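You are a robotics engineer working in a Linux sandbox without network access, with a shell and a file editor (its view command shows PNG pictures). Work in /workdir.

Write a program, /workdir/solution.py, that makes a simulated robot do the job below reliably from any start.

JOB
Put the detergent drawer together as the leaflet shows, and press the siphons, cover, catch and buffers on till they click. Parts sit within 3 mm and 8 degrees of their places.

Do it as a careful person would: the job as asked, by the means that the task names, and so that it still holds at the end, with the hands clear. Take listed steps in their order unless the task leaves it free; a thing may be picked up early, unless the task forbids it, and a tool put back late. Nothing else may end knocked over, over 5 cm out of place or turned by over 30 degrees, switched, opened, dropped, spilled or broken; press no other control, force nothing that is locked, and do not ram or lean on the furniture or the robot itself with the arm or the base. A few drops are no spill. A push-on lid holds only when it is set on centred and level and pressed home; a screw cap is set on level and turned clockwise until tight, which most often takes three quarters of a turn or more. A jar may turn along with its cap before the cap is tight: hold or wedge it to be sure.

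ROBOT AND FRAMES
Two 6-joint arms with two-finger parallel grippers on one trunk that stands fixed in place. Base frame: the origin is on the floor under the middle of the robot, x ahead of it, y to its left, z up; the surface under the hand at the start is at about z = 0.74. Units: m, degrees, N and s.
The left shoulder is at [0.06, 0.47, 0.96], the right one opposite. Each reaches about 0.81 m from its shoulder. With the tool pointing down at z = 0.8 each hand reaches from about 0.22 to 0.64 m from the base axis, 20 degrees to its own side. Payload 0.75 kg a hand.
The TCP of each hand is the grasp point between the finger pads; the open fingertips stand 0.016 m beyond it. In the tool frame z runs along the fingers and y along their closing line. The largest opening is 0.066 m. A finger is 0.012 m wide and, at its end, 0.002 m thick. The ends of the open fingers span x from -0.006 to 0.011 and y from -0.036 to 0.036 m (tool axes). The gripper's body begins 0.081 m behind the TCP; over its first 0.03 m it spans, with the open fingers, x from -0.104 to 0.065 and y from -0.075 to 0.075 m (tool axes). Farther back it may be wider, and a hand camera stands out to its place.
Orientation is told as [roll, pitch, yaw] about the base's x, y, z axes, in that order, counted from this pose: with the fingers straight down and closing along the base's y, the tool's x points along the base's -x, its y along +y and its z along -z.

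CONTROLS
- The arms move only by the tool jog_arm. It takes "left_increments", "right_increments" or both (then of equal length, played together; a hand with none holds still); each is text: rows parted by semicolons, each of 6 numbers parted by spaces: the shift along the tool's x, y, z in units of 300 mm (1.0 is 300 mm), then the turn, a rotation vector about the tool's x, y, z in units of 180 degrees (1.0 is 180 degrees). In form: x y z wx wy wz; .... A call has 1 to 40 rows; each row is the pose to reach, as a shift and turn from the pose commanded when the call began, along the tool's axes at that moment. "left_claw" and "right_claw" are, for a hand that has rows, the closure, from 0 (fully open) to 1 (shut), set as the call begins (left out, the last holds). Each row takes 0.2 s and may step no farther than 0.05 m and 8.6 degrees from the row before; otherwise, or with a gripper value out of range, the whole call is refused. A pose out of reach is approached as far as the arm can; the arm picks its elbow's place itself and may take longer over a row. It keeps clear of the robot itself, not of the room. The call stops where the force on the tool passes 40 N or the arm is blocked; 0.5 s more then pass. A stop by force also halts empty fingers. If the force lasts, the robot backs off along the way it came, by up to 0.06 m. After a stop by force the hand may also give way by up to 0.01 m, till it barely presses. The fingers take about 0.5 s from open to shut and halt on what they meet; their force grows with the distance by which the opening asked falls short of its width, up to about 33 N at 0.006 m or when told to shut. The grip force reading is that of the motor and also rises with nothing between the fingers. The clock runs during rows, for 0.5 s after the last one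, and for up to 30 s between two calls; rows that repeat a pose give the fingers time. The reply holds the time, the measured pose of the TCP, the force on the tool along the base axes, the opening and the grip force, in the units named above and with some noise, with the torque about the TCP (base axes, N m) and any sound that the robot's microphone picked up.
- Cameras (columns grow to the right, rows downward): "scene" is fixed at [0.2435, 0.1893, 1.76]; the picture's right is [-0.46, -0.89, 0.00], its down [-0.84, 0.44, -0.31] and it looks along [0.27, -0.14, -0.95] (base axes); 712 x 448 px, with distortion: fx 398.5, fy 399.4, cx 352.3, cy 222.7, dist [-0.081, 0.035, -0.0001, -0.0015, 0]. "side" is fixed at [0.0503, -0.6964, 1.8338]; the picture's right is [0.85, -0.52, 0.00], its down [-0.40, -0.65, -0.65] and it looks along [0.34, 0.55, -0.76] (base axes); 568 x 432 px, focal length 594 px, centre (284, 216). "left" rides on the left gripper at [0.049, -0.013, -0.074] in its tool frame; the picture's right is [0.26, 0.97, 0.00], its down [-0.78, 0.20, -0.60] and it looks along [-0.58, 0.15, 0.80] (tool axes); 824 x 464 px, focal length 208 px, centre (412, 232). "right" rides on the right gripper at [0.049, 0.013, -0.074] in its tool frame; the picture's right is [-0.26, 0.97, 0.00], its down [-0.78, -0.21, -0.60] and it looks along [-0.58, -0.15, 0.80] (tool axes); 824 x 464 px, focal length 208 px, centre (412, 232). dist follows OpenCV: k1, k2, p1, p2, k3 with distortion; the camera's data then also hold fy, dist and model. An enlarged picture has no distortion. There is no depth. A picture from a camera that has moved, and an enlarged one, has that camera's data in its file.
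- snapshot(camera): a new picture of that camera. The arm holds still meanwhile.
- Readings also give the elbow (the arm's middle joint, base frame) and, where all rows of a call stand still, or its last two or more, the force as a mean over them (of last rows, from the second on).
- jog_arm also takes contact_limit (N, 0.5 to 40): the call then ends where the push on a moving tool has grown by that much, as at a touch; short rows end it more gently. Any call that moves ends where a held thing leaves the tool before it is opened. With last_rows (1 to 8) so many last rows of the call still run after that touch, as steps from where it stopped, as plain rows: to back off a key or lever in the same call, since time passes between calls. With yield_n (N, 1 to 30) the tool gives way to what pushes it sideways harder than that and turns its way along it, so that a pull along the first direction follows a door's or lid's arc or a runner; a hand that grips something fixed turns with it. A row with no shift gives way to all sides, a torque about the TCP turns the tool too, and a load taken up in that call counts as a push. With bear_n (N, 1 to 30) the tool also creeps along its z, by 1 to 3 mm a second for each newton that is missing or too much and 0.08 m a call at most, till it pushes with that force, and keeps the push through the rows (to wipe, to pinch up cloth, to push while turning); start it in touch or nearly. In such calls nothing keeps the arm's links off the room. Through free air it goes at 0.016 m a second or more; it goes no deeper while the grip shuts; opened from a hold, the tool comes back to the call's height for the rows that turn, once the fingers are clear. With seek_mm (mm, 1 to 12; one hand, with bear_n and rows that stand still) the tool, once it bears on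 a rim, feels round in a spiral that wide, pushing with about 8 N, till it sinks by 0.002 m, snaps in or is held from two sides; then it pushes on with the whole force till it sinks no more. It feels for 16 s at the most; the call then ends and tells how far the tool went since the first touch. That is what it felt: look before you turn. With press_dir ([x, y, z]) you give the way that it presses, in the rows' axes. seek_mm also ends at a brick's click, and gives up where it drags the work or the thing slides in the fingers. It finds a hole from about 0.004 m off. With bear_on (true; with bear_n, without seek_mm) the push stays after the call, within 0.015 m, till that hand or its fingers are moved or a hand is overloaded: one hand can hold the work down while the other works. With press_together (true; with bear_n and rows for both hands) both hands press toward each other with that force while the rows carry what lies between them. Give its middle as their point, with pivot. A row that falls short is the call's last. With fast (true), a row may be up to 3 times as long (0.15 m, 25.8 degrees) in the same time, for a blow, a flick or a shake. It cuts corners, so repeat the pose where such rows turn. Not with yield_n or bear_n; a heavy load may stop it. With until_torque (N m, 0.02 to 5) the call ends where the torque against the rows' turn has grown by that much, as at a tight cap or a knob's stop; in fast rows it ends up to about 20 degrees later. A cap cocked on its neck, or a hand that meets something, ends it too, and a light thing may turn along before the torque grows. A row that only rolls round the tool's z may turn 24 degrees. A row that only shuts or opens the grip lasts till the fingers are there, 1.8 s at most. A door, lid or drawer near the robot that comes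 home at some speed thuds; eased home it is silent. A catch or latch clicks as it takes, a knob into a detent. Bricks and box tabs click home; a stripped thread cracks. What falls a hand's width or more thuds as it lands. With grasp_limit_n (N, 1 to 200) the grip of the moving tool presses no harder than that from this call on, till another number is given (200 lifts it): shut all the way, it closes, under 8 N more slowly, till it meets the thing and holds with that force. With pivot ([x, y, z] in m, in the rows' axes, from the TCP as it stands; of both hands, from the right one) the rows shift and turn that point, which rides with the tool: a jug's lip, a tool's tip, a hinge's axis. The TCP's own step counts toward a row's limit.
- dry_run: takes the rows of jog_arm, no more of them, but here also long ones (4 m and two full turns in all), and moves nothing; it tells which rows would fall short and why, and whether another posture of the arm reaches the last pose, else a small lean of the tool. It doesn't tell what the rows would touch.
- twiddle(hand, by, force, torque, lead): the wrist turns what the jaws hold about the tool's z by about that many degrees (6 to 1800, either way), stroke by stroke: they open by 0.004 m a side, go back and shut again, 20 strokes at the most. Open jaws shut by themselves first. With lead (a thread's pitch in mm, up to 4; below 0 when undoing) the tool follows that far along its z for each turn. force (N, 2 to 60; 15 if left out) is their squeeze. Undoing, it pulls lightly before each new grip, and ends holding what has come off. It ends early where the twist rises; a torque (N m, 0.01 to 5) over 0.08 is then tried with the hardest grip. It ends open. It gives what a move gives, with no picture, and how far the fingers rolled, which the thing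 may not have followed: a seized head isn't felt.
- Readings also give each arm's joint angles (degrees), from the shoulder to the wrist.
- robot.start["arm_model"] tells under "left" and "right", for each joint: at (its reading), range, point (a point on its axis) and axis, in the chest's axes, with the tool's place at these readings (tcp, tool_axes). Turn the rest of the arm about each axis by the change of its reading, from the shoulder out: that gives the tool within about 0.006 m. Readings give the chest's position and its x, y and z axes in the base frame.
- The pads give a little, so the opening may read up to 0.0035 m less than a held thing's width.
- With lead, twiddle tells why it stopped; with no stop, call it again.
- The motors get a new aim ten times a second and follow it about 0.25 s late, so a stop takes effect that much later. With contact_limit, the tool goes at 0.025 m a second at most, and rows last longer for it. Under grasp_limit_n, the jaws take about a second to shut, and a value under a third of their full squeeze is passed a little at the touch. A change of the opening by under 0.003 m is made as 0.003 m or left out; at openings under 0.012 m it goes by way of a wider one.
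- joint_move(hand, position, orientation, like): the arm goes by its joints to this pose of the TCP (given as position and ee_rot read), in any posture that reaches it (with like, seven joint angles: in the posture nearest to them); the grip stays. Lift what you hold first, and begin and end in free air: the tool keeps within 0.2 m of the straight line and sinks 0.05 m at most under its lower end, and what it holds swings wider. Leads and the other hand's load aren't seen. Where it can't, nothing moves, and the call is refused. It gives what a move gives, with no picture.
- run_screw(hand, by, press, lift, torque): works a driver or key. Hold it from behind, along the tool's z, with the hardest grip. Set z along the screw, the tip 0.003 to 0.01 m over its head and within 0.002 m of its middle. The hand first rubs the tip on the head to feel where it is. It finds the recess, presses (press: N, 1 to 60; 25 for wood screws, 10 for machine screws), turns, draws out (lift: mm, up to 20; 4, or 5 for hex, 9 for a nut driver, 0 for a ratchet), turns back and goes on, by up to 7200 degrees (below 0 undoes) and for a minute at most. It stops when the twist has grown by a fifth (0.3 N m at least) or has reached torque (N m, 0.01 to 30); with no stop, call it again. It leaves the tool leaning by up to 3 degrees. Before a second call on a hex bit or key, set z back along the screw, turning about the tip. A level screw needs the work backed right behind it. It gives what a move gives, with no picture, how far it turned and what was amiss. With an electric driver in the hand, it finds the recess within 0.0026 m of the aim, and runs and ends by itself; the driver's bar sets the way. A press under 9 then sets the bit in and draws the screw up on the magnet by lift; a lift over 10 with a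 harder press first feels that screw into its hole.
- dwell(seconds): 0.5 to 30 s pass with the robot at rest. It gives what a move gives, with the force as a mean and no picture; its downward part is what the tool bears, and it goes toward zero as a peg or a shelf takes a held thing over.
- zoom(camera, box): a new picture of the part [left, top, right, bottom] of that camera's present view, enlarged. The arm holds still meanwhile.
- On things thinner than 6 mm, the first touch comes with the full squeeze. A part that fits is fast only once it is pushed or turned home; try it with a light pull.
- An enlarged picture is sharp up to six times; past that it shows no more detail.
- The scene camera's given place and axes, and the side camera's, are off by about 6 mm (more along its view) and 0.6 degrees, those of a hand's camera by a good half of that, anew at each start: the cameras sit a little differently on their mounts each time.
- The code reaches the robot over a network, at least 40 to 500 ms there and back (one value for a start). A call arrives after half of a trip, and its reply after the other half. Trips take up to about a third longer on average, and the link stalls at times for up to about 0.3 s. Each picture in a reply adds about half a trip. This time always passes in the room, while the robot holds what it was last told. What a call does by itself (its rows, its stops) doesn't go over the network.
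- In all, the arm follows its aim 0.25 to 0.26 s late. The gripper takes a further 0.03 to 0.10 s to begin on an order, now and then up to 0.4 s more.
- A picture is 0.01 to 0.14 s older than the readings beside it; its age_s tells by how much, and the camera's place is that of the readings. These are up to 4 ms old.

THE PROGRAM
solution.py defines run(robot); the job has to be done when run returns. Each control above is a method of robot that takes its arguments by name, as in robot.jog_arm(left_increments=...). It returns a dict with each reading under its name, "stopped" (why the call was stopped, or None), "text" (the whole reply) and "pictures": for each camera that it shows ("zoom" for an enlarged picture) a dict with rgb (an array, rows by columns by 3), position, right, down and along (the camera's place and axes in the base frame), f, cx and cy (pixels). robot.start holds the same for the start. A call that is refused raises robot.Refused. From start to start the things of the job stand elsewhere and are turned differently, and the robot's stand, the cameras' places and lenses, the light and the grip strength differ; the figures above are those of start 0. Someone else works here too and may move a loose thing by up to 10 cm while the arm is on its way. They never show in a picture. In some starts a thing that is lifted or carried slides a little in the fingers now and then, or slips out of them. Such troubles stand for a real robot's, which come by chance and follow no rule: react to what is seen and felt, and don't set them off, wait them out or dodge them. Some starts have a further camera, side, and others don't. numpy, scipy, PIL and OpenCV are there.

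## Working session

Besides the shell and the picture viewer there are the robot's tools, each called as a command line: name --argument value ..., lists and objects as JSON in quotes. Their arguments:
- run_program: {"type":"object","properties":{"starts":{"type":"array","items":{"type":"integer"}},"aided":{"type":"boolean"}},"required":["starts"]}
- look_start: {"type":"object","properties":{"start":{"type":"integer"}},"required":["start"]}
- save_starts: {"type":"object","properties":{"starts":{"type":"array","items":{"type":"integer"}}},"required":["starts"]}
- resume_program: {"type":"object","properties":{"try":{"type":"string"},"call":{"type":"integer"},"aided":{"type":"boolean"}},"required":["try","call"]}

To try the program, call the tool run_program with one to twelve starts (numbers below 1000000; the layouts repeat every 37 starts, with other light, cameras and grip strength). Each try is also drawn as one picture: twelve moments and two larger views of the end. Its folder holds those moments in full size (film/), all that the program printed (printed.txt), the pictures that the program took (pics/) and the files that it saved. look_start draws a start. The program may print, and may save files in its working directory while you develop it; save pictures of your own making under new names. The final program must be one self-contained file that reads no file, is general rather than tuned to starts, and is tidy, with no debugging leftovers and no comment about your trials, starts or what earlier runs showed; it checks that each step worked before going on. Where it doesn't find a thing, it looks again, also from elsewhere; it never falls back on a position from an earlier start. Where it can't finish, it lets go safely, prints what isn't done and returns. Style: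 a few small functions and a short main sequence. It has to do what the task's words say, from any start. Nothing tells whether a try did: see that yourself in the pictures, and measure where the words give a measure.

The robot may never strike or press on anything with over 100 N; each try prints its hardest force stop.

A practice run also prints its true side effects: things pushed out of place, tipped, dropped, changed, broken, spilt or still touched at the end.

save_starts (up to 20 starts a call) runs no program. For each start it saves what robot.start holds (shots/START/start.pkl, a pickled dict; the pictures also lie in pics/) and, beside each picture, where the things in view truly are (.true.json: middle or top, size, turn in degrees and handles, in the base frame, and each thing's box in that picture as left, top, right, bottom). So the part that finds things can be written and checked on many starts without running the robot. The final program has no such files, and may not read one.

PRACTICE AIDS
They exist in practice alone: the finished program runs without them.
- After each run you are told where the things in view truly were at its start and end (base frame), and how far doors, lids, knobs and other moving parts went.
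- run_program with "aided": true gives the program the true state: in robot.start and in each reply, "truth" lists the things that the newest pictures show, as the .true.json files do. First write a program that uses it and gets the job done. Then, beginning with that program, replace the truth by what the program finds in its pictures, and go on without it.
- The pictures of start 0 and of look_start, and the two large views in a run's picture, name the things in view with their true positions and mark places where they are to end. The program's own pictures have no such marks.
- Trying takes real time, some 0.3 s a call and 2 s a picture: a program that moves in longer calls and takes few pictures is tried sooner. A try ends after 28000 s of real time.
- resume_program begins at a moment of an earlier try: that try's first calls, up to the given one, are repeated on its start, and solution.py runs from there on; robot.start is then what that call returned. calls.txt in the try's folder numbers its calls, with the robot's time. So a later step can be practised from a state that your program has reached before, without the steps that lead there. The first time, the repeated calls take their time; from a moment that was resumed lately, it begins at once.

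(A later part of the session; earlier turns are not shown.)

```bash
cd /workdir; cat src/50_arm* src/60_plan*
```

```text
# ---------------------------------------------------------------- the arms

UPPER_ARM, FOREARM, HAND = np.array([0.05955, 0, 0.3]), 0.3, 0.1997
LIMITS = np.radians([[-170, -95, 27, -165, 12, -170], [170, 68.5, 165, 165, 120, 170]])
SLACK = np.radians([4, 1.5, 4, 4, 4, 4])
STIFFNESS = np.array([43, 265, 227, 10, 37, 10.4])
SAG = np.radians([0, 0.155, 0.113, 0, 0, 0])            # of the joints, for each N m of their load
RUB = np.radians([0, 0.06, 0, 0, 0, 0])                 # their play in friction, for each N m
JITTER = np.radians([0.05, 0.15, 0.3, 0.1, 0.2, 0.1])   # by how much the motors miss an aim
DOWN = np.diag([-1.0, 1, -1])
WIDEST = 0.066


def about_y(angle):
    c, s = np.cos(angle), np.sin(angle)
    return np.array([[c, 0, s], [0, 1, 0], [-s, 0, c]])


def about_z(angle):
    c, s = np.cos(angle), np.sin(angle)
    return np.array([[c, -s, 0], [s, c, 0], [0, 0, 1]])


def chain(q):
    """The tool's pose from the shoulder, and each joint's axis and a point on it."""
    waist = about_z(q[0])
    fore = waist @ about_y(q[1] + q[2])
    rolled = fore @ about_z(q[3])
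    tool = rolled @ about_y(q[4]) @ about_z(q[5])
    elbow = waist @ about_y(q[1]) @ UPPER_ARM
    wrist = elbow + FOREARM * fore[:, 2]
    axes = np.array([Z, waist[:, 1], waist[:, 1], fore[:, 2], rolled[:, 1], tool[:, 2]])
    return pose(wrist + HAND * tool[:, 2], tool), axes, np.array([0 * Z, 0 * Z, elbow, wrist, wrist, wrist])


def joints_of(T):
    """The joint angles for a pose of the tool from the shoulder; out of reach the arm points at it."""
    wrist = T[:3, 3] - HAND * T[:3, 2]
    upper, crank = np.linalg.norm(UPPER_ARM), np.arctan2(UPPER_ARM[0], UPPER_ARM[2])
    bend = np.arccos(np.clip((wrist @ wrist - upper ** 2 - FOREARM ** 2) / (2 * upper * FOREARM), -1, 0.98))
    lean = np.arctan2(np.hypot(*wrist[:2]), wrist[2]) - np.arctan2(FOREARM * np.sin(bend), upper + FOREARM * np.cos(bend))
    waist = np.arctan2(wrist[1], wrist[0])
    M = (about_z(waist) @ about_y(lean + bend)).T @ T[:3, :3]
    return np.array([waist, lean - crank, bend + crank, np.arctan2(M[1, 2], M[0, 2]), np.arccos(np.clip(M[2, 2], -1, 1)),
                     np.arctan2(M[2, 1], -M[2, 0])])


def gravity(q):
    """The torques of the arm's own weight."""
    T, axes, points = chain(q)
    centres = np.array([points[2] / 2, (points[2] + points[3]) / 2, points[3] + 0.08 * T[:3, 2]])
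    weights = np.array([7.8, 6.9, 8.8]) * (np.arange(6)[:, None] < [2, 4, 6])
    levers = weights @ centres - weights.sum(1)[:, None] * points
    return levers[:, 0] * axes[:, 1] - levers[:, 1] * axes[:, 0]


def reaches(q, slack=0):
    """Whether the joints are within their limits, widened by a share of the slack that those leave."""
    return (q > LIMITS[0] - slack * SLACK).all() and (q < LIMITS[1] + slack * SLACK).all()


def rows_for(a, b):
    step = gap(chain(b)[0], chain(a)[0])
    return int(max(np.linalg.norm(step[:3]) / 0.044, np.linalg.norm(step[3:]) / (7.4 * DEG))) + 1


class Kinematics:
    """Where the tool truly is for the joint readings: offsets and sag of the joints, nudges of tool and base."""
    SPREAD = np.r_[[0.04] * 6, 1e-6, 0.005, 0.005, 0.01, 0.01, 1e-6, [0.0007] * 3, [0.005] * 3, 0.01, 0.01, 0.003, [0.004] * 3]

    def __init__(self, shoulder, errors):
        self.errors = errors
        self.offsets, self.sag, tool, base = (errors * self.SPREAD).reshape(4, 6)
        self.base, self.tip = nudged(pose(shoulder), base), nudged(np.eye(4), tool)

    def tool(self, q):
        return self.base @ chain(q + self.offsets + self.sag * gravity(q))[0] @ self.tip

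    def joints(self, T, rounds=3):
        q = true = joints_of(inv(self.base) @ T @ inv(self.tip)) - self.offsets
        for _ in range(rounds):
            q = true - self.sag * gravity(q)
        return q


def fingers(opening):
    half = opening / 2 / MM
    corners = [(x, half + y, z) for xs, ys, z in (((-2, 8), (0, 1.6), 16), ((-18.6, 16.9), (4.5, 22.5), -30))
               for x in xs for y in ys]
    return [Solid(np.multiply(corners, (1, side, 1)), BLACK, sharp=False) for side in SIDES]


def knuckles(opening):
    """The fingers' roots, with some room to spare."""
    half = opening / 2 / MM
    corners = [(x, half + y, z) for xs, ys, z in (((-20, 18), (4, 24), -29), ((-31, 32), (5, 32), -51), ((-24, 24), (0, 36), -76))
               for x in xs for y in ys]
    return [Solid(np.multiply(corners, (1, side, 1)), BLACK) for side in SIDES]


PALM = [box((-42, 25), (-81, 81), (-106, -69), BLACK), box((33, 67), (-31, 31), (-95, -62), BLACK),
        box((-45, 45), (-50, 50), (-190, -100), BLACK),
        Solid([(x, y, z) for x, z in ((-60, -118), (-107, -89), (-122, -125), (-74, -147)) for y in (-32, 32)], BLACK)]


class Arm:
    """One arm. It keeps the aim of its motors, and learns how far the joints trail that aim.

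    grasp is the planned pose of the tool on the held thing; grip is the measured pose of that thing from the tool.
    """

    def __init__(self, robot, side):
        self.robot, self.side, start = robot, side, robot.start
        self.shoulder = np.add(start['chest position'], start['arm_model'][side]['point'][1])
        self.model = Kinematics(self.shoulder, np.zeros(24))
        self.bias, self.friction = np.radians([[0, 0, 0, 0, 0.14, 0], [0.08, 0.4, 0.43, 0.14, 0.25, 0.13]])
        self.held = self.grasp = self.grip = self.other = None
        self.clicks, self.width, self.watching = 0, 0, False
        self.read(start)
        self.aim, self.mount = self.q, inv(self.tool) @ View(start['pictures'][side]).pose
        self.outward = np.sign(self.shoulder[1])
        self.rest = joints_of(pose((0.18, 0.08 * self.outward, 0.09), DOWN))

    @property
    def tool(self):
        return self.model.tool(self.q)

    def read(self, reply):
        turn = Rotation.from_euler('xyz', reply[f'{self.side}_ee_rot'], degrees=True).as_matrix() @ DOWN
        self.q = joints_of(pose(reply[f'{self.side}_position'] - self.shoulder, turn))
        self.opening, self.reply = reply[f'{self.side}_gripper_width'], reply
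        self.clicks += 'snap' in reply['text']

    def start(self):
        """Go to the place of rest; from then on the aim of the motors is known."""
        self.read(self.robot.joint_move(hand=self.side, position=list(self.shoulder + chain(self.rest)[0][:3, 3]),
                                        orientation=[0, 0, 0]))
        self.aim = self.rest

    def play(self, aims, **options):
        """Send the motors through these aims, one a row unless that is too long a step."""
        aims = [q for a, b in zip([self.aim] + aims, aims) for q in np.linspace(a, b, rows_for(a, b) + 1)[1:]]
        for first in range(0, len(aims), 24):
            back = inv(chain(self.aim)[0])
            steps = [back @ chain(q)[0] for q in aims[first:first + 24]]
            rows = ';'.join(' '.join(f'{v:.6f}' for v in (*T[:3, 3] / 0.3, *rotvec(T[:3, :3]) / np.pi)) for T in steps)
            self.read(self.robot.jog_arm(**{f'{self.side}_increments': rows}, **options))
            self.other.read(self.reply)
            self.aim = aims[first:first + 24][-1]
            if self.reply['stopped']:
                self.aim = self.q
                raise Trouble(f'the {self.side} arm stopped: {self.reply["stopped"]}')

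    def aim_for(self, q, ways=0):
        """The aim at which the joints come to rest at q, when they have moved these ways."""
        load = gravity(q)
        return q - SAG * load - self.bias + (self.friction + RUB * abs(load)) * np.clip(ways / JITTER, -1, 1)

    def follow(self, path, free=True):
        """Take the joints along the path; what they miss its end by in free air is learnt from."""
        self.watching = False
        ways = path - np.r_[[self.q] * 3, path][:len(path)]
        aims = [self.aim_for(q, way) for q, way in zip(path, ways)]
        self.play(aims + aims[-1:] * (1 + (len(path) > 4)))
        miss = free * (abs(ways[-1]) > JITTER) * np.clip(self.q - path[-1], -3 * JITTER, 3 * JITTER)
        self.bias += 0.1 * miss
        self.friction = np.maximum(self.friction - 0.07 * miss * np.sign(ways[-1]), 0)

    def move(self, goal, step=0.012, free=True, exact=True):
        """Move the tool straight to the goal; if it need not be exact, as near to that way as the arm can."""
        way = gap(goal, self.tool)
        count = int(max(np.linalg.norm(way[:3]) / step, np.linalg.norm(way[3:]) / (3 * DEG))) + 1
        path = np.array([self.model.joints(nudged(goal, way * (k / count - 1))) for k in range(1, count + 1)])
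        if exact and not reaches(path, 1):
            raise Trouble(f'the {self.side} arm does not reach')
        self.follow(np.clip(path, LIMITS[0] - SLACK, LIMITS[1] + SLACK), free)

    def settle(self, goal, tolerance, point=(0, 0, 0), tries=4):
        """Move to the goal until this point of the tool is within the tolerance of it, sideways above all."""
        for _ in range(tries):
            self.move(goal)
            if np.linalg.norm((apply(self.tool, point) - apply(goal, point)) * [1, 1, 0.6]) < tolerance:
                return

    def push(self, point, force):
        """Push with this point of the tool, by the springs of the joints."""
        T, axes, points = chain(self.q)
        bends = np.cross(axes, apply(T, point) - points) @ force / STIFFNESS
        aim = self.aim_for(self.q, bends) + bends
        self.play([(self.aim + aim) / 2, aim, aim])

    def relax(self):
        """Aim at where the arm is, so that it pushes on nothing."""
        self.push((0, 0, 0), 0 * Z)

    def open_to(self, opening):
        self.play([self.aim] * 4, **{f'{self.side}_claw': float(np.clip(1 - opening / WIDEST, 0, 1))})

    def view(self, points=None, most=3):
        """A view from the hand's camera: all of it, or enlarged round the points."""
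        eye = self.tool @ self.mount
        if points is None:
            return View(self.robot.snapshot(camera=self.side)['pictures'][self.side], eye)
        return enlarged(self.robot, self.side, eye, points, most)

    def hand(self):
        """The fingers, which are known exactly, and the rest of the hand, which is known roughly."""
        return [(fingers(self.opening), self.tool)], [(knuckles(self.opening) + PALM, self.tool)]

    def load(self):
        return [(self.held.solids, self.tool @ self.grip)] if self.held else []

# ---------------------------------------------------------------- room for the hands

def skin(solids, spacing):
    """Points all over the solids' faces."""
    points = []
    for solid in solids:
        for a, b, c in solid.corners[ConvexHull(solid.corners).simplices]:
            count = int(max(np.linalg.norm([b - a, c - a, c - b], axis=1)) / spacing) + 1
            i, j = np.triu_indices(count + 1)
            points.append(a + np.outer(i, b - a) / count + np.outer(count - j, c - a) / count)
    points = np.concatenate(points)
    return points[np.unique(np.rint(points / spacing * 1.5), axis=0, return_index=True)[1]]


FINGER = np.r_[skin(fingers(0)[1:], 2.5 * MM), skin(knuckles(0)[1:], 6 * MM)]
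BODY = skin(PALM, 10 * MM)


def hand_points(opening):
    finger = FINGER + opening / 2 * Y
    return np.r_[finger, finger * [1, -1, 1], BODY]


def clearance(points, things):
    """A lower bound of the distance between the points and the (solids, pose) pairs."""
    return min(solid.distance(local).min() for solids, T in things for local in [apply(inv(T), points)] for solid in solids)


class Relief:
    """The height of what stands on the table, each thing grown sideways by the margin."""
    STEP, FIRST, SIZE = MM, np.array([0.1, -0.75]), np.array([950, 1500])

    def __init__(self, things, margin):
        heights = np.full(self.SIZE, TABLE, np.float32)
        for solids, T in things:
            for solid in solids:
                cells = (apply(T, solid.corners)[:, :2] - self.FIRST) / self.STEP
                low, high = np.clip([cells.min(0), cells.max(0) + 2], 0, self.SIZE).astype(int)
                x, y = (self.FIRST[k] + self.STEP * np.arange(low[k], high[k]) for k in (0, 1))
                normals = solid.planes[:, :3] @ T[:3, :3].T
                room = normals @ T[:3, 3] - solid.planes[:, 3] + 0.5 * self.STEP * np.hypot(*normals.T[:2])
                levels = (room - x[:, None, None] * normals[:, 0] - y[:, None] * normals[:, 1]) / (normals[:, 2] + 1e-9)
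                upward = normals[:, 2] + 1e-9 > 0
                top, bottom = levels[..., upward].min(-1), levels[..., ~upward].max(-1)
                window = heights[low[0]:high[0], low[1]:high[1]]
                np.maximum(window, np.where(top > bottom, top, 0), out=window, casting='unsafe')
        size = 2 * round(margin / self.STEP) + 1
        self.heights = cv2.dilate(heights, cv2.getStructuringElement(cv2.MORPH_ELLIPSE, (size, size)))

    def gaps(self, points):
        cells = np.clip(np.rint((points[..., :2] - self.FIRST) / self.STEP).astype(int), 0, self.SIZE - 1)
        return points[..., 2] - self.heights[cells[..., 0], cells[..., 1]]

    def headroom(self, T, points):
        """How far the points, at the pose T, are above everything."""
        return self.gaps(apply(T, points)).min()


def travel(arm, world, goal):
    """Swing the arm to the joint angles of the goal, arching over whatever is in the way."""
    relief, other_hand = Relief(world.others(), 12 * MM), sum(arm.other.hand(), arm.other.load())
    points = hand_points(arm.opening)
    if arm.held:
        points = np.r_[points, apply(arm.grip, skin(arm.held.solids, 8 * MM))]

    def room(T):
        return min(relief.headroom(T, points), clearance(apply(T, points[::5]), other_hand))

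    ends = [room(arm.model.tool(q)) for q in (arm.q, goal)]
    fine = np.linspace(0, 1 - 1e-9, 60)
    wanted = np.minimum(0.025, np.minimum(ends[0] + 0.1 * fine, ends[1] + 0.1 * (1 - fine)) - 0.004)
    arches = np.outer([0, 4, 8, 14, 22, 32, 45], [0, -1, 1, 0, 0, 0])
    for detour in np.radians(np.r_[arches, RANDOM.normal(arches[3], np.linspace(5, 25, 150)[:, None])]):
        def way(t):
            return arm.q + (goal - arm.q) * t + detour * np.sin(np.pi * t) ** 0.7

        tools = [arm.model.tool(way(t)) for t in fine]
        if all(room(T) > least for T, least in zip(tools, wanted)) and reaches(way(fine[3:-3, None]), 1):
            steps = np.array([gap(b, a) for a, b in zip(tools, tools[1:])])
            rows = np.maximum(np.linalg.norm(steps[:, :3], axis=1) / 0.036, np.linalg.norm(steps[:, 3:], axis=1) / (6.5 * DEG))
            done = np.r_[0, np.cumsum(rows + 1e-9)]
            pace = np.r_[0.2, 0.5, 0.8, np.ones(int(done[-1])), 0.8, 0.5, 0.25, 0.1]
            return arm.follow(np.array([way(t) for t in np.interp(np.cumsum(pace) / pace.sum() * done[-1], done, fine)]))
    raise Trouble(f'the {arm.side} arm finds no free way')


# ---------------------------------------------------------------- choosing grasps

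PINCH = np.array([2.5, 0, 8]) * MM
CLEAR = TABLE + 0.08
Plan = collections.namedtuple('Plan', 'cost arm grasp width start end')


def grasps(part):
    """Poses of the tool on the part, each with the width between the fingers and a cost."""
    for rank, (x, y, z, yaw, width) in enumerate(part.grips):
        for flip, lean in itertools.product((-90, 90), range(-48, 49, 4)):
            turn = about_z((yaw + flip) * DEG) @ about_y(lean * DEG) @ DOWN
            yield pose(np.array([x, y, z]) * MM - turn @ PINCH, turn), width * MM, abs(lean) / 10 + 0.5 * rank


def alike(part, T):
    """The poses in which the part looks as it does at T."""
    count = part.turns or 24
    return [T @ pose(rotation=about_z(2 * np.pi * k / count)) for k in range(count)]


def opening_for(width, spare):
    return np.clip(width + spare, 0.0135, WIDEST)


def raised(T, points):
    """T lifted till its points are clear of everything on the table."""
    return shifted(T, max(CLEAR - apply(T, points)[:, 2].min(), 0.03) * Z)


def awkwardness(q):
    _, shoulder, elbow, roll, pitch, twist = np.degrees(q)
    return (max(42 - elbow, 0) + max(shoulder - 62, 0) + max(25 - pitch, 0)) / 6 + abs(roll) / 60 + (twist / 110) ** 2


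def strain(arm, relief, tool, points, rise):
    """How awkward it is to bring the tool straight down from rise above its pose; inf if it cannot be done."""
    q = arm.model.joints(tool, 1)
    if not reaches(np.array([q, arm.model.joints(shifted(tool, rise * Z), 1)]), 0.7 * bool(arm.held)):
        return np.inf
    return awkwardness(q) if relief.headroom(tool, points) > 0.001 else np.inf


def easiest(arm, relief, poses, grasp, opening, lift=0):
    """The least strain for the tool at its grasp on any of the poses raised by lift, and that pose."""
    points = hand_points(opening)
    return min(((strain(arm, relief, shifted(T @ grasp, lift * Z), points, CLEAR - T[2, 3] - lift), T) for T in poses),
               key=lambda pair: pair[0])


def relief_with(world, part, T):
    return Relief(world.supposing(part, T) + [(part.solids, T)], 2 * MM)


def plan_move(arms, world, part, start, end, early=0):
    """The easiest way for one of the arms to take the part at start and let it go early above end, or None."""
    here, there = relief_with(world, part, start), relief_with(world, part, shifted(end, early * Z))
    plans = []
    for arm, (grasp, width, cost) in itertools.product(arms, grasps(part)):
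        taking, first = easiest(arm, here, alike(part, start)[:1 if part.turns else None], grasp, opening_for(width, 0.012))
        if taking < np.inf:
            leaving, last = easiest(arm, there, alike(part, end), grasp, opening_for(width, 0.007), early)
            if leaving < np.inf:
                plans.append(Plan(cost + taking + leaving, arm, grasp, width, first, last))
    return min(plans, key=lambda plan: plan.cost, default=None)


def plan_end(arm, world, part, end, early=0):
    """The pose like end at which the arm leaves the part best, as it holds it now, or None."""
    relief = Relief(world.others(part), 0)
    cost, T = easiest(arm, relief, alike(part, end), inv(arm.grip), opening_for(arm.width, 0.007), early)
    return T if cost < np.inf else None
```

```bash
cd /workdir; cat src/70_cal* src/75_look* src/77_find*
```

```text
# ---------------------------------------------------------------- calibrating an arm

def find_mount(arm):
    """Measure where the camera sits on the hand, from the outline of the fingers."""
    for opening in (0.04, 0.016):
        arm.open_to(opening)
        shape = fingers(arm.opening)
        view = arm.view(apply(arm.tool, np.concatenate([s.corners for s in shape])))
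        fit = Fit([view], shape, arm.tool, spread_of([4 if opening > 0.03 else 1] * 3, [0.2] * 3), veil=arm.hand()[1])
        if fit.score > 0.5:
            arm.mount = inv(fit.pose) @ view.pose


def facing(arm, place, target, lean=0, roll=0, twist=0):
    """Joint angles with the tool at the place and its camera toward the target."""
    heading = np.arctan2(*(target - place)[1::-1]) + arm.outward * twist * DEG
    turn = about_z(heading) @ about_y(-lean * DEG) @ rot(arm.outward * roll * DEG * X) @ DOWN
    return np.clip(arm.model.joints(pose(place, turn)), LIMITS[0] + 5 * DEG, LIMITS[1] - 5 * DEG)


def lookouts(arm, target):
    """Joint angles from which the camera faces the target, in varied postures."""
    bearing = np.arctan2(*(target - arm.shoulder)[1::-1])
    for swing, reach, height, *turns in ((0, 0.44, 0.2, 8, 0, 0), (-18, 0.52, 0.15, 25, 15, 20), (-3, 0.58, 0.14, 12, -20, -25),
                                         (15, 0.56, 0.15, 30, 0, 10), (28, 0.5, 0.17, 10, 20, -15), (8, 0.5, 0.13, -5, -10, 30)):
        place = arm.shoulder + about_z(bearing + arm.outward * swing * DEG) @ X * reach
        yield facing(arm, np.r_[place[:2], TABLE + height], target, *turns)


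def locate(view, solids, T, shift, turn, others, veil):
    """Correct the view's pose by solids that lie at T; give the weights of that measure, or None if it fails."""
    carry = np.eye(6)
    carry[:3, 3:] = np.cross(T[:3, 3] - view.pose[:3, 3], np.eye(3))
    fit = Fit([view], solids, T, carry @ spread_of([shift] * 3, [turn] * 3), others, veil, spacing=3)
    if fit.score > 0.45:
        view.pose = T @ inv(fit.pose) @ view.pose
        doubt = np.linalg.inv(carry.T @ fit.information @ carry + np.eye(6)) + spread_of([0.5] * 3, [0.12] * 3) ** 2
        return np.linalg.cholesky(np.linalg.inv(doubt)).T
    return None


def sighting(arm, world, q, view, shift, turn):
    """The pose of the camera by the drawer and its mat in the view, and the weights of that measure."""
    tool = arm.model.tool(q)
    view.pose, T = tool @ arm.mount, world.drawer.pose
    mat = [Solid(apply(inv(T) @ world.mat.pose, solid.corners) / MM, DARK) for solid in world.mat.solids]
    weights = locate(view, world.drawer.solids + mat, T, shift, turn, [], [(fingers(arm.opening) + knuckles(arm.opening), tool)])
    return None if weights is None else (q, view.pose, weights)


def learn(arm, sightings):
    """Fit the arm's errors to the sightings; give the number of sightings that agree."""
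    def misses(errors):
        model = Kinematics(arm.shoulder, errors)
        return np.concatenate([errors] + [weights @ gap(seen, model.tool(q) @ arm.mount) for q, seen, weights in sightings])

    sightings = [s for s in sightings if s is not None]
    result = least_squares(misses, arm.model.errors, loss='soft_l1', f_scale=2, xtol=1e-3)
    arm.model = Kinematics(arm.shoulder, result.x)
    return (np.linalg.norm(result.fun[24:].reshape(-1, 6), axis=1) < 7).sum()


def calibrate(cell, arm):
    """Look at the drawer from several postures, and learn from that where the tool truly is."""
    world = cell.world
    find_mount(arm)
    arm.open_to(WIDEST)
    shots, sightings = [], []
    for goal in lookouts(arm, world.drawer.pose[:3, 3]):
        travel(arm, world, goal)
        shots.append((arm.q, arm.view()))
        sightings.append(sighting(arm, world, *shots[-1], *((8, 2) if any(sightings) else (12, 3.5))))
        learn(arm, sightings)
    agreeing = learn(arm, [sighting(arm, world, *shot, 3, 0.7) for shot in shots])
    travel(arm, world, arm.rest)
    before = world.drawer.pose
    cell.scene.find_drawer()
    moved = np.linalg.norm(apply(world.drawer.pose, world.drawer.corners) - apply(before, world.drawer.corners), axis=1).max()
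    log('  moved', moved * 1e3)
    if moved < 4 * MM:
        world.drawer.pose = before
    if agreeing < 4 or moved >= 4 * MM:
        raise Trouble(f'the {arm.side} arm could not be calibrated')

# ---------------------------------------------------------------- measuring with the hands' cameras

CARRIED, HOVERING, GUIDED = ((3, 3), (6, 8)), ((1, 1.5), (5, 7)), ((1, 2),)
NUDGED = spread_of((2, 2, 0.7), (0.15, 0.15, 0.7))


def look_at(arm, world, thing, spread, view=None):
    """Measure the pose of a thing near the hand."""
    view = view or arm.view(around(thing, thing.pose, 0.02))
    exact, rough = arm.hand()
    for narrowing in (1, 0.5):
        fit = Fit([view], thing.solids, thing.pose, spread * narrowing, world.others(thing) + exact + arm.load(), rough, spacing=4)
        world.put(thing, fit.pose)
    if fit.score < 0.4 or fit.count < 12:
        raise Trouble(f'the {thing.name} is not where it was')


def stand_by(watcher, world, work):
    """Bring the idle arm to its post, from where it sees the drawer; to its rest if the work is too near that post."""
    target = world.drawer.pose[:3, 3]
    post = target + [-0.17, 0.33 * watcher.outward, 0.21]
    clear = np.linalg.norm((post - work)[:2]) > 0.26
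    goal = facing(watcher, post, target, lean=5) if clear else watcher.rest
    if abs(watcher.q - goal).max() > 5 * DEG:
        travel(watcher, world, goal)
        watcher.open_to(WIDEST)
    watcher.watching = clear


def watch(watcher, world):
    """Views of the drawer by the arm at its post (one or none), with the camera's pose taken from the drawer itself."""
    drawer, worker = world.drawer, watcher.other
    if not watcher.watching:
        return []
    corners = around(drawer, drawer.pose, 0.01)
    view = watcher.view(np.r_[corners, corners + 0.055 * Z], 6)
    veil = sum(watcher.hand() + worker.hand(), worker.load())
    located = [locate(view, drawer.solids, drawer.pose, *freedom, world.others(drawer), veil) for freedom in ((5, 1), (2, 0.4))]
    return [view] if located[-1] is not None else []


def fit_part(arm, world, part, T, spreads):
    """The best fit of the part near T, as both hands see it. A wider spread has to be clearly better to be believed."""
    views = [arm.view(around(part, T, 0.012), 6)] + watch(arm.other, world)
    exact, rough = arm.hand()
    fits = [Fit(views, part.solids, T, spread, world.others(part) + exact, sum(arm.other.hand(), rough), spacing=4)
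            for spread in spreads]
    return max(fits, key=lambda fit: fit.score - 0.06 * fits.index(fit))


def holds(arm):
    return arm.held is not None and arm.opening > 0.4 * arm.width


def clamped(arm):
    """The grip as the pads allow it: shifted from the grasp only along them, and turned only about the closing line."""
    change = arm.grip @ arm.grasp
    turn = about_y(rotvec(change[:3, :3])[1])
    return pose(apply(change, PINCH) * [1, 0, 1] - turn @ PINCH, turn) @ inv(arm.grasp)


def look_at_grip(arm, world, slides):
    """Measure how the held part sits between the fingers. slides are the (mm, degrees) that it may have moved there."""
    part, tool = arm.held, arm.tool
    if not holds(arm):
        raise Trouble(f'the {part.name} has slipped out')
    T = tool @ clamped(arm)
    about_pinch = np.kron(np.eye(2), tool[:3, :3])
    about_pinch[:3, 3:] = np.cross(tool[:3, :3].T, T[:3, 3] - apply(tool, PINCH)).T
    fit = fit_part(arm, world, part, T, [about_pinch @ spread_of((shift, 0.5, shift), (0.4, turn, 1)) for shift, turn in slides])
    if fit.score < 0.25:
        raise Trouble(f'the {part.name} is not in the fingers as it should be')
    arm.grip = inv(tool) @ fit.pose


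def look_at_work(arm, world, slides):
    """Measure both the drawer and the part that the hand holds over it or in it."""
    look_at(arm, world, world.drawer, NUDGED, arm.view())
    look_at_grip(arm, world, slides)


def misplacement(part, T, seat):
    """How far the part at T is from the seat at worst: sideways, and in height."""
    marks = part.corners if part.turns else np.array([0 * Z, part.top])
    miss = min((abs(apply(inv(S) @ T, marks) - marks).max(0) for S in alike(part, seat)), key=np.linalg.norm)
    return np.hypot(*miss[:2]), miss[2]


def inspect(arm, world, part, seat):
    """Measure where a part has come to rest that the hand has just left at this seat in the drawer."""
    look_at(arm, world, world.drawer, NUDGED, arm.view())
    T = world.drawer.pose @ seat
    fit = fit_part(arm, world, part, T, [spread_of((0.5, 0.5, 1), (0.5, 0.5, 0.5)), spread_of((2, 2, 7), (2, 2, 2))])
    log('  inspect', part.name, 's%.2f n%d' % (fit.score, fit.count), np.array(misplacement(part, fit.pose, T)) * 1e3)
    part.pose = T if max(misplacement(part, fit.pose, T)) < 2.5 * MM else fit.pose
    if fit.score < 0.3:
        part.pose = part.carrier = None

# ---------------------------------------------------------------- finding a part that may lie anywhere and anyhow

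TABLETOP = [box(*np.divide(AREA, MM), (700, TABLE / MM), GREY)], np.eye(4)
LIT, SHADED = (0.7, 1.15), (0.4, 1)


def misfit(seen, colour, shades):
    """How unlike the colour, in any of these shades, the seen tones are: from 0 to 1."""
    gloss = (0, 25, 50) if np.ptp(colour) > 100 else (0,)
    samples = tones([np.multiply(colour, shade) + g for shade in np.geomspace(*shades, 8) for g in gloss])
    return np.minimum(cKDTree(samples).query(seen)[0] / 0.16, 1) ** 2


def surface(part, count):
    """Points spread evenly over the part's outside, with their normals and the numbers of their solids."""
    hulls = [ConvexHull(solid.corners) for solid in part.solids]
    faces = np.concatenate([hull.points[hull.simplices] for hull in hulls])
    areas = np.linalg.norm(np.cross(faces[:, 1] - faces[:, 0], faces[:, 2] - faces[:, 0]), axis=1)
    chosen = np.searchsorted(np.cumsum(areas) / areas.sum(), (np.arange(count) + 0.5) / count)
    points = np.einsum('nk,nkd->nd', RANDOM.dirichlet(np.ones(3), count), faces[chosen])
    normals = np.concatenate([hull.equations[:, :3] for hull in hulls])[chosen]
    owners = np.repeat(np.arange(len(hulls)), [len(hull.simplices) for hull in hulls])[chosen]
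    outside = np.min([solid.distance(points + 0.00002 * normals) for solid in part.solids], axis=0) > 0
    return points[outside], normals[outside], owners[outside]


class Evidence:
    """Where in a view the colours of a part fit better (up to 1) or worse than those of the things known to be there."""
    STEP = 2

    def __init__(self, view, cell, part):
        self.view, self.eye, world = view, view.pose[:3, 3], cell.world
        self.veil = [(world.leaflet.solids, world.leaflet.pose)] + [pair for arm in cell.arms for pair in sum(arm.hand(), [])]
        pixels = np.stack(np.meshgrid(*(np.arange(0, size, self.STEP) for size in view.size)), -1)
        shape, rays, rgb = pixels.shape[:2], view.rays(pixels).reshape(-1, 3), np.maximum(view.colours(pixels), 1)
        depth, plain, _ = cast(world.others(part) + [TABLETOP], self.eye, rays)
        clear = (cast(self.veil, self.eye, rays)[0] > depth + 0.001).reshape(shape)
        self.depth, plain = maximum_filter(depth.reshape(shape), 3), plain.reshape(rgb.shape)
        ratios = (rgb / plain)[clear & (plain.min(-1) > 130)]
        light = np.median(ratios / ratios.mean(1, keepdims=True), axis=0) * np.quantile(ratios.mean(1), 0.7)
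        seen, odd = tones(rgb / light), np.ones(shape)
        for colour in np.unique(plain.reshape(-1, 3), axis=0):
            near = maximum_filter((plain == colour).all(-1), 5)
            odd[near] = np.minimum(odd[near], misfit(seen[near], colour, (0.55, 1.15)))
        known = minimum_filter(clear, 7)
        self.maps = np.array([[gaussian_filter(known * (odd - misfit(seen, solid.colour, shades) - 0.1), 1)
                               for shades in (SHADED, LIT)] for solid in part.solids])

    def patches(self):
        """Rays through the patches that speak most for the part."""
        labels, count = label(self.maps[0, 0] > 0.3)
        sums = sum_labels(self.maps[0, 0], labels, range(1, count + 1))
        return [self.view.rays(np.argwhere(labels == k + 1)[:, ::-1] * self.STEP) for k in np.argsort(-sums)[:2] if sums[k] > 4]

    def weigh(self, points, normals, owners):
        """The evidence for each set of surface points."""
        ways = self.eye - points
        distance = np.linalg.norm(ways, axis=-1)
        pixels = self.view.project(points)
        j, i = np.clip(np.rint(pixels / self.STEP).astype(int), 0, np.array(self.depth.shape[::-1]) - 1).transpose(2, 0, 1)
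        shown = self.view.inside(pixels) & (distance < self.depth[i, j] + 0.003)
        facing_share = np.maximum((ways * normals).sum(-1) / distance, 0)
        return 4 * (shown * facing_share * self.maps[owners, 1 * (normals[..., 2] > 0.7), i, j]).mean(-1)


def likely_poses(part, evidence, relief, places):
    """Distinct poses of the part near the places, each with how well it accounts for the evidence; the best first."""
    centre, (points, normals, owners) = part.solids[0].centre, surface(part, 250)

    def merit(centres, turns):
        matrices = turns.as_matrix().transpose(0, 2, 1)
        placed = centres[:, None] + (points - centre) @ matrices
        gaps = relief.gaps(placed)
        return (np.mean([e.weigh(placed, normals @ matrices, owners) for e in evidence], axis=0)
                - 1.5 * (gaps < -0.002).mean(1) - 10 * np.maximum(gaps.min(1) - 0.002, 0))

    turns = Rotation.random(len(places), RANDOM)
    centres = places - turns.apply(RANDOM.choice(points, len(places)) - centre)
    merits = merit(centres, turns)
    for count, step in zip(np.geomspace(len(places), 120, 110).astype(int), np.geomspace(0.35, 0.02, 110)):
        keep = np.argsort(-merits)[:count]
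        centres, turns, merits = centres[keep], turns[keep], merits[keep]
        steps = RANDOM.normal(size=(count, 6)) * step * RANDOM.uniform(0.2, 1.5, (count, 1))
        trial = centres + steps[:, :3] * np.clip(part.radius, 0.02, 0.06), Rotation.from_rotvec(steps[:, 3:]) * turns
        tried = merit(*trial)
        better = tried > merits
        centres[better], turns[better], merits[better] = trial[0][better], trial[1][better], tried[better]
    found = []
    for k in np.argsort(-merits)[:40]:
        best = pose(centres[k], turns[k].as_matrix())
        for flip in (0 * Z, X, Y, Z):
            T = best @ pose(rotation=rot(np.pi * flip)) @ pose(-centre)
            if len(found) < 16 and all(max(misplacement(part, T, other)) > 0.006 for _, other in found):
                found.append((merit(apply(T, [centre]), Rotation.from_matrix([T[:3, :3]]))[0], T))
    return found


def look_from_sides(cell, part, target, reach):
    """Evidence of the part within reach of the target, from the camera of the nearer hand at two places."""
    arm, evidence = min(cell.arms, key=lambda arm: np.linalg.norm(arm.shoulder - target)), []
    bearing = np.arctan2(*(target - arm.shoulder)[1::-1])
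    arm.open_to(WIDEST)
    for swing in np.radians([-55, 55]):
        way = (target - 0.1 * about_z(bearing + swing) @ X - arm.shoulder) * [1, 1, 0]
        way = unit(way) * np.clip(np.linalg.norm(way), 0.22, 0.54)
        travel(arm, cell.world, facing(arm, np.r_[(arm.shoulder + way)[:2], TABLE + 0.15], target))
        evidence.append(Evidence(arm.view(target + reach * np.array(list(itertools.product(SIDES, SIDES, (-0.3, 0.5)))), 6), cell, part))
    travel(arm, cell.world, arm.rest)
    return evidence


def examine(cell, part, eye, rays):
    """Look closely at a patch that may be the part; give the best fit to what is there, or None."""
    world, reach = cell.world, 0.035 + 1.5 * part.radius
    rays = RANDOM.choice(rays, 1500)
    places = eye + rays * (TABLE + RANDOM.uniform(0, 0.07, (len(rays), 1)) - eye[2]) / rays[:, 2:]
    target = np.r_[places.mean(0)[:2], TABLE + 0.02]
    sides = look_from_sides(cell, part, target, reach)
    above = Evidence(cell.scene.view(target + reach * np.array(list(itertools.product(SIDES, SIDES, [0])))), cell, part)
    dump(cell, part, sides + [above], places)
    return best_pose(world, part, sides + [above], places)


def best_pose(world, part, evidence, places):
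    fits = [(merit, Fit([e.view for e in evidence[:2]], part.solids, T, spread_of([1.5] * 3, [3] * 3), world.others(part),
                        evidence[0].veil + evidence[1].veil, spacing=4))
            for merit, T in likely_poses(part, evidence, Relief(world.others(part), 0), places)]
    log('  poses', [(round(m, 2), round(f.score, 2), int(f.count), f.pose[2, 2].round(1)) for m, f in fits])
    merit, fit = max(fits, key=lambda pair: pair[0] + pair[1].score)
    return fit if merit > 0.1 and fit.score > 0.35 else None


def find(cell, part):
    """Find the part by its colour with the scene camera, or else with the cameras of the hands."""
    rest(cell)
    part.pose = part.carrier = None

    def overviews():
        yield Evidence(cell.scene.view([(x, y, TABLE) for x in (0.28, 0.82) for y in STRIPS[0]]), cell, part)
        for y in (0, -0.3, 0.3):
            yield from look_from_sides(cell, part, np.array([0.48, y, TABLE]), 0.25)

    for overview in overviews():
        for rays in overview.patches():
            fit = examine(cell, part, overview.eye, rays)
            if fit:
                part.pose = fit.pose
                return
    raise Trouble(f'the {part.name} is not to be seen')
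```

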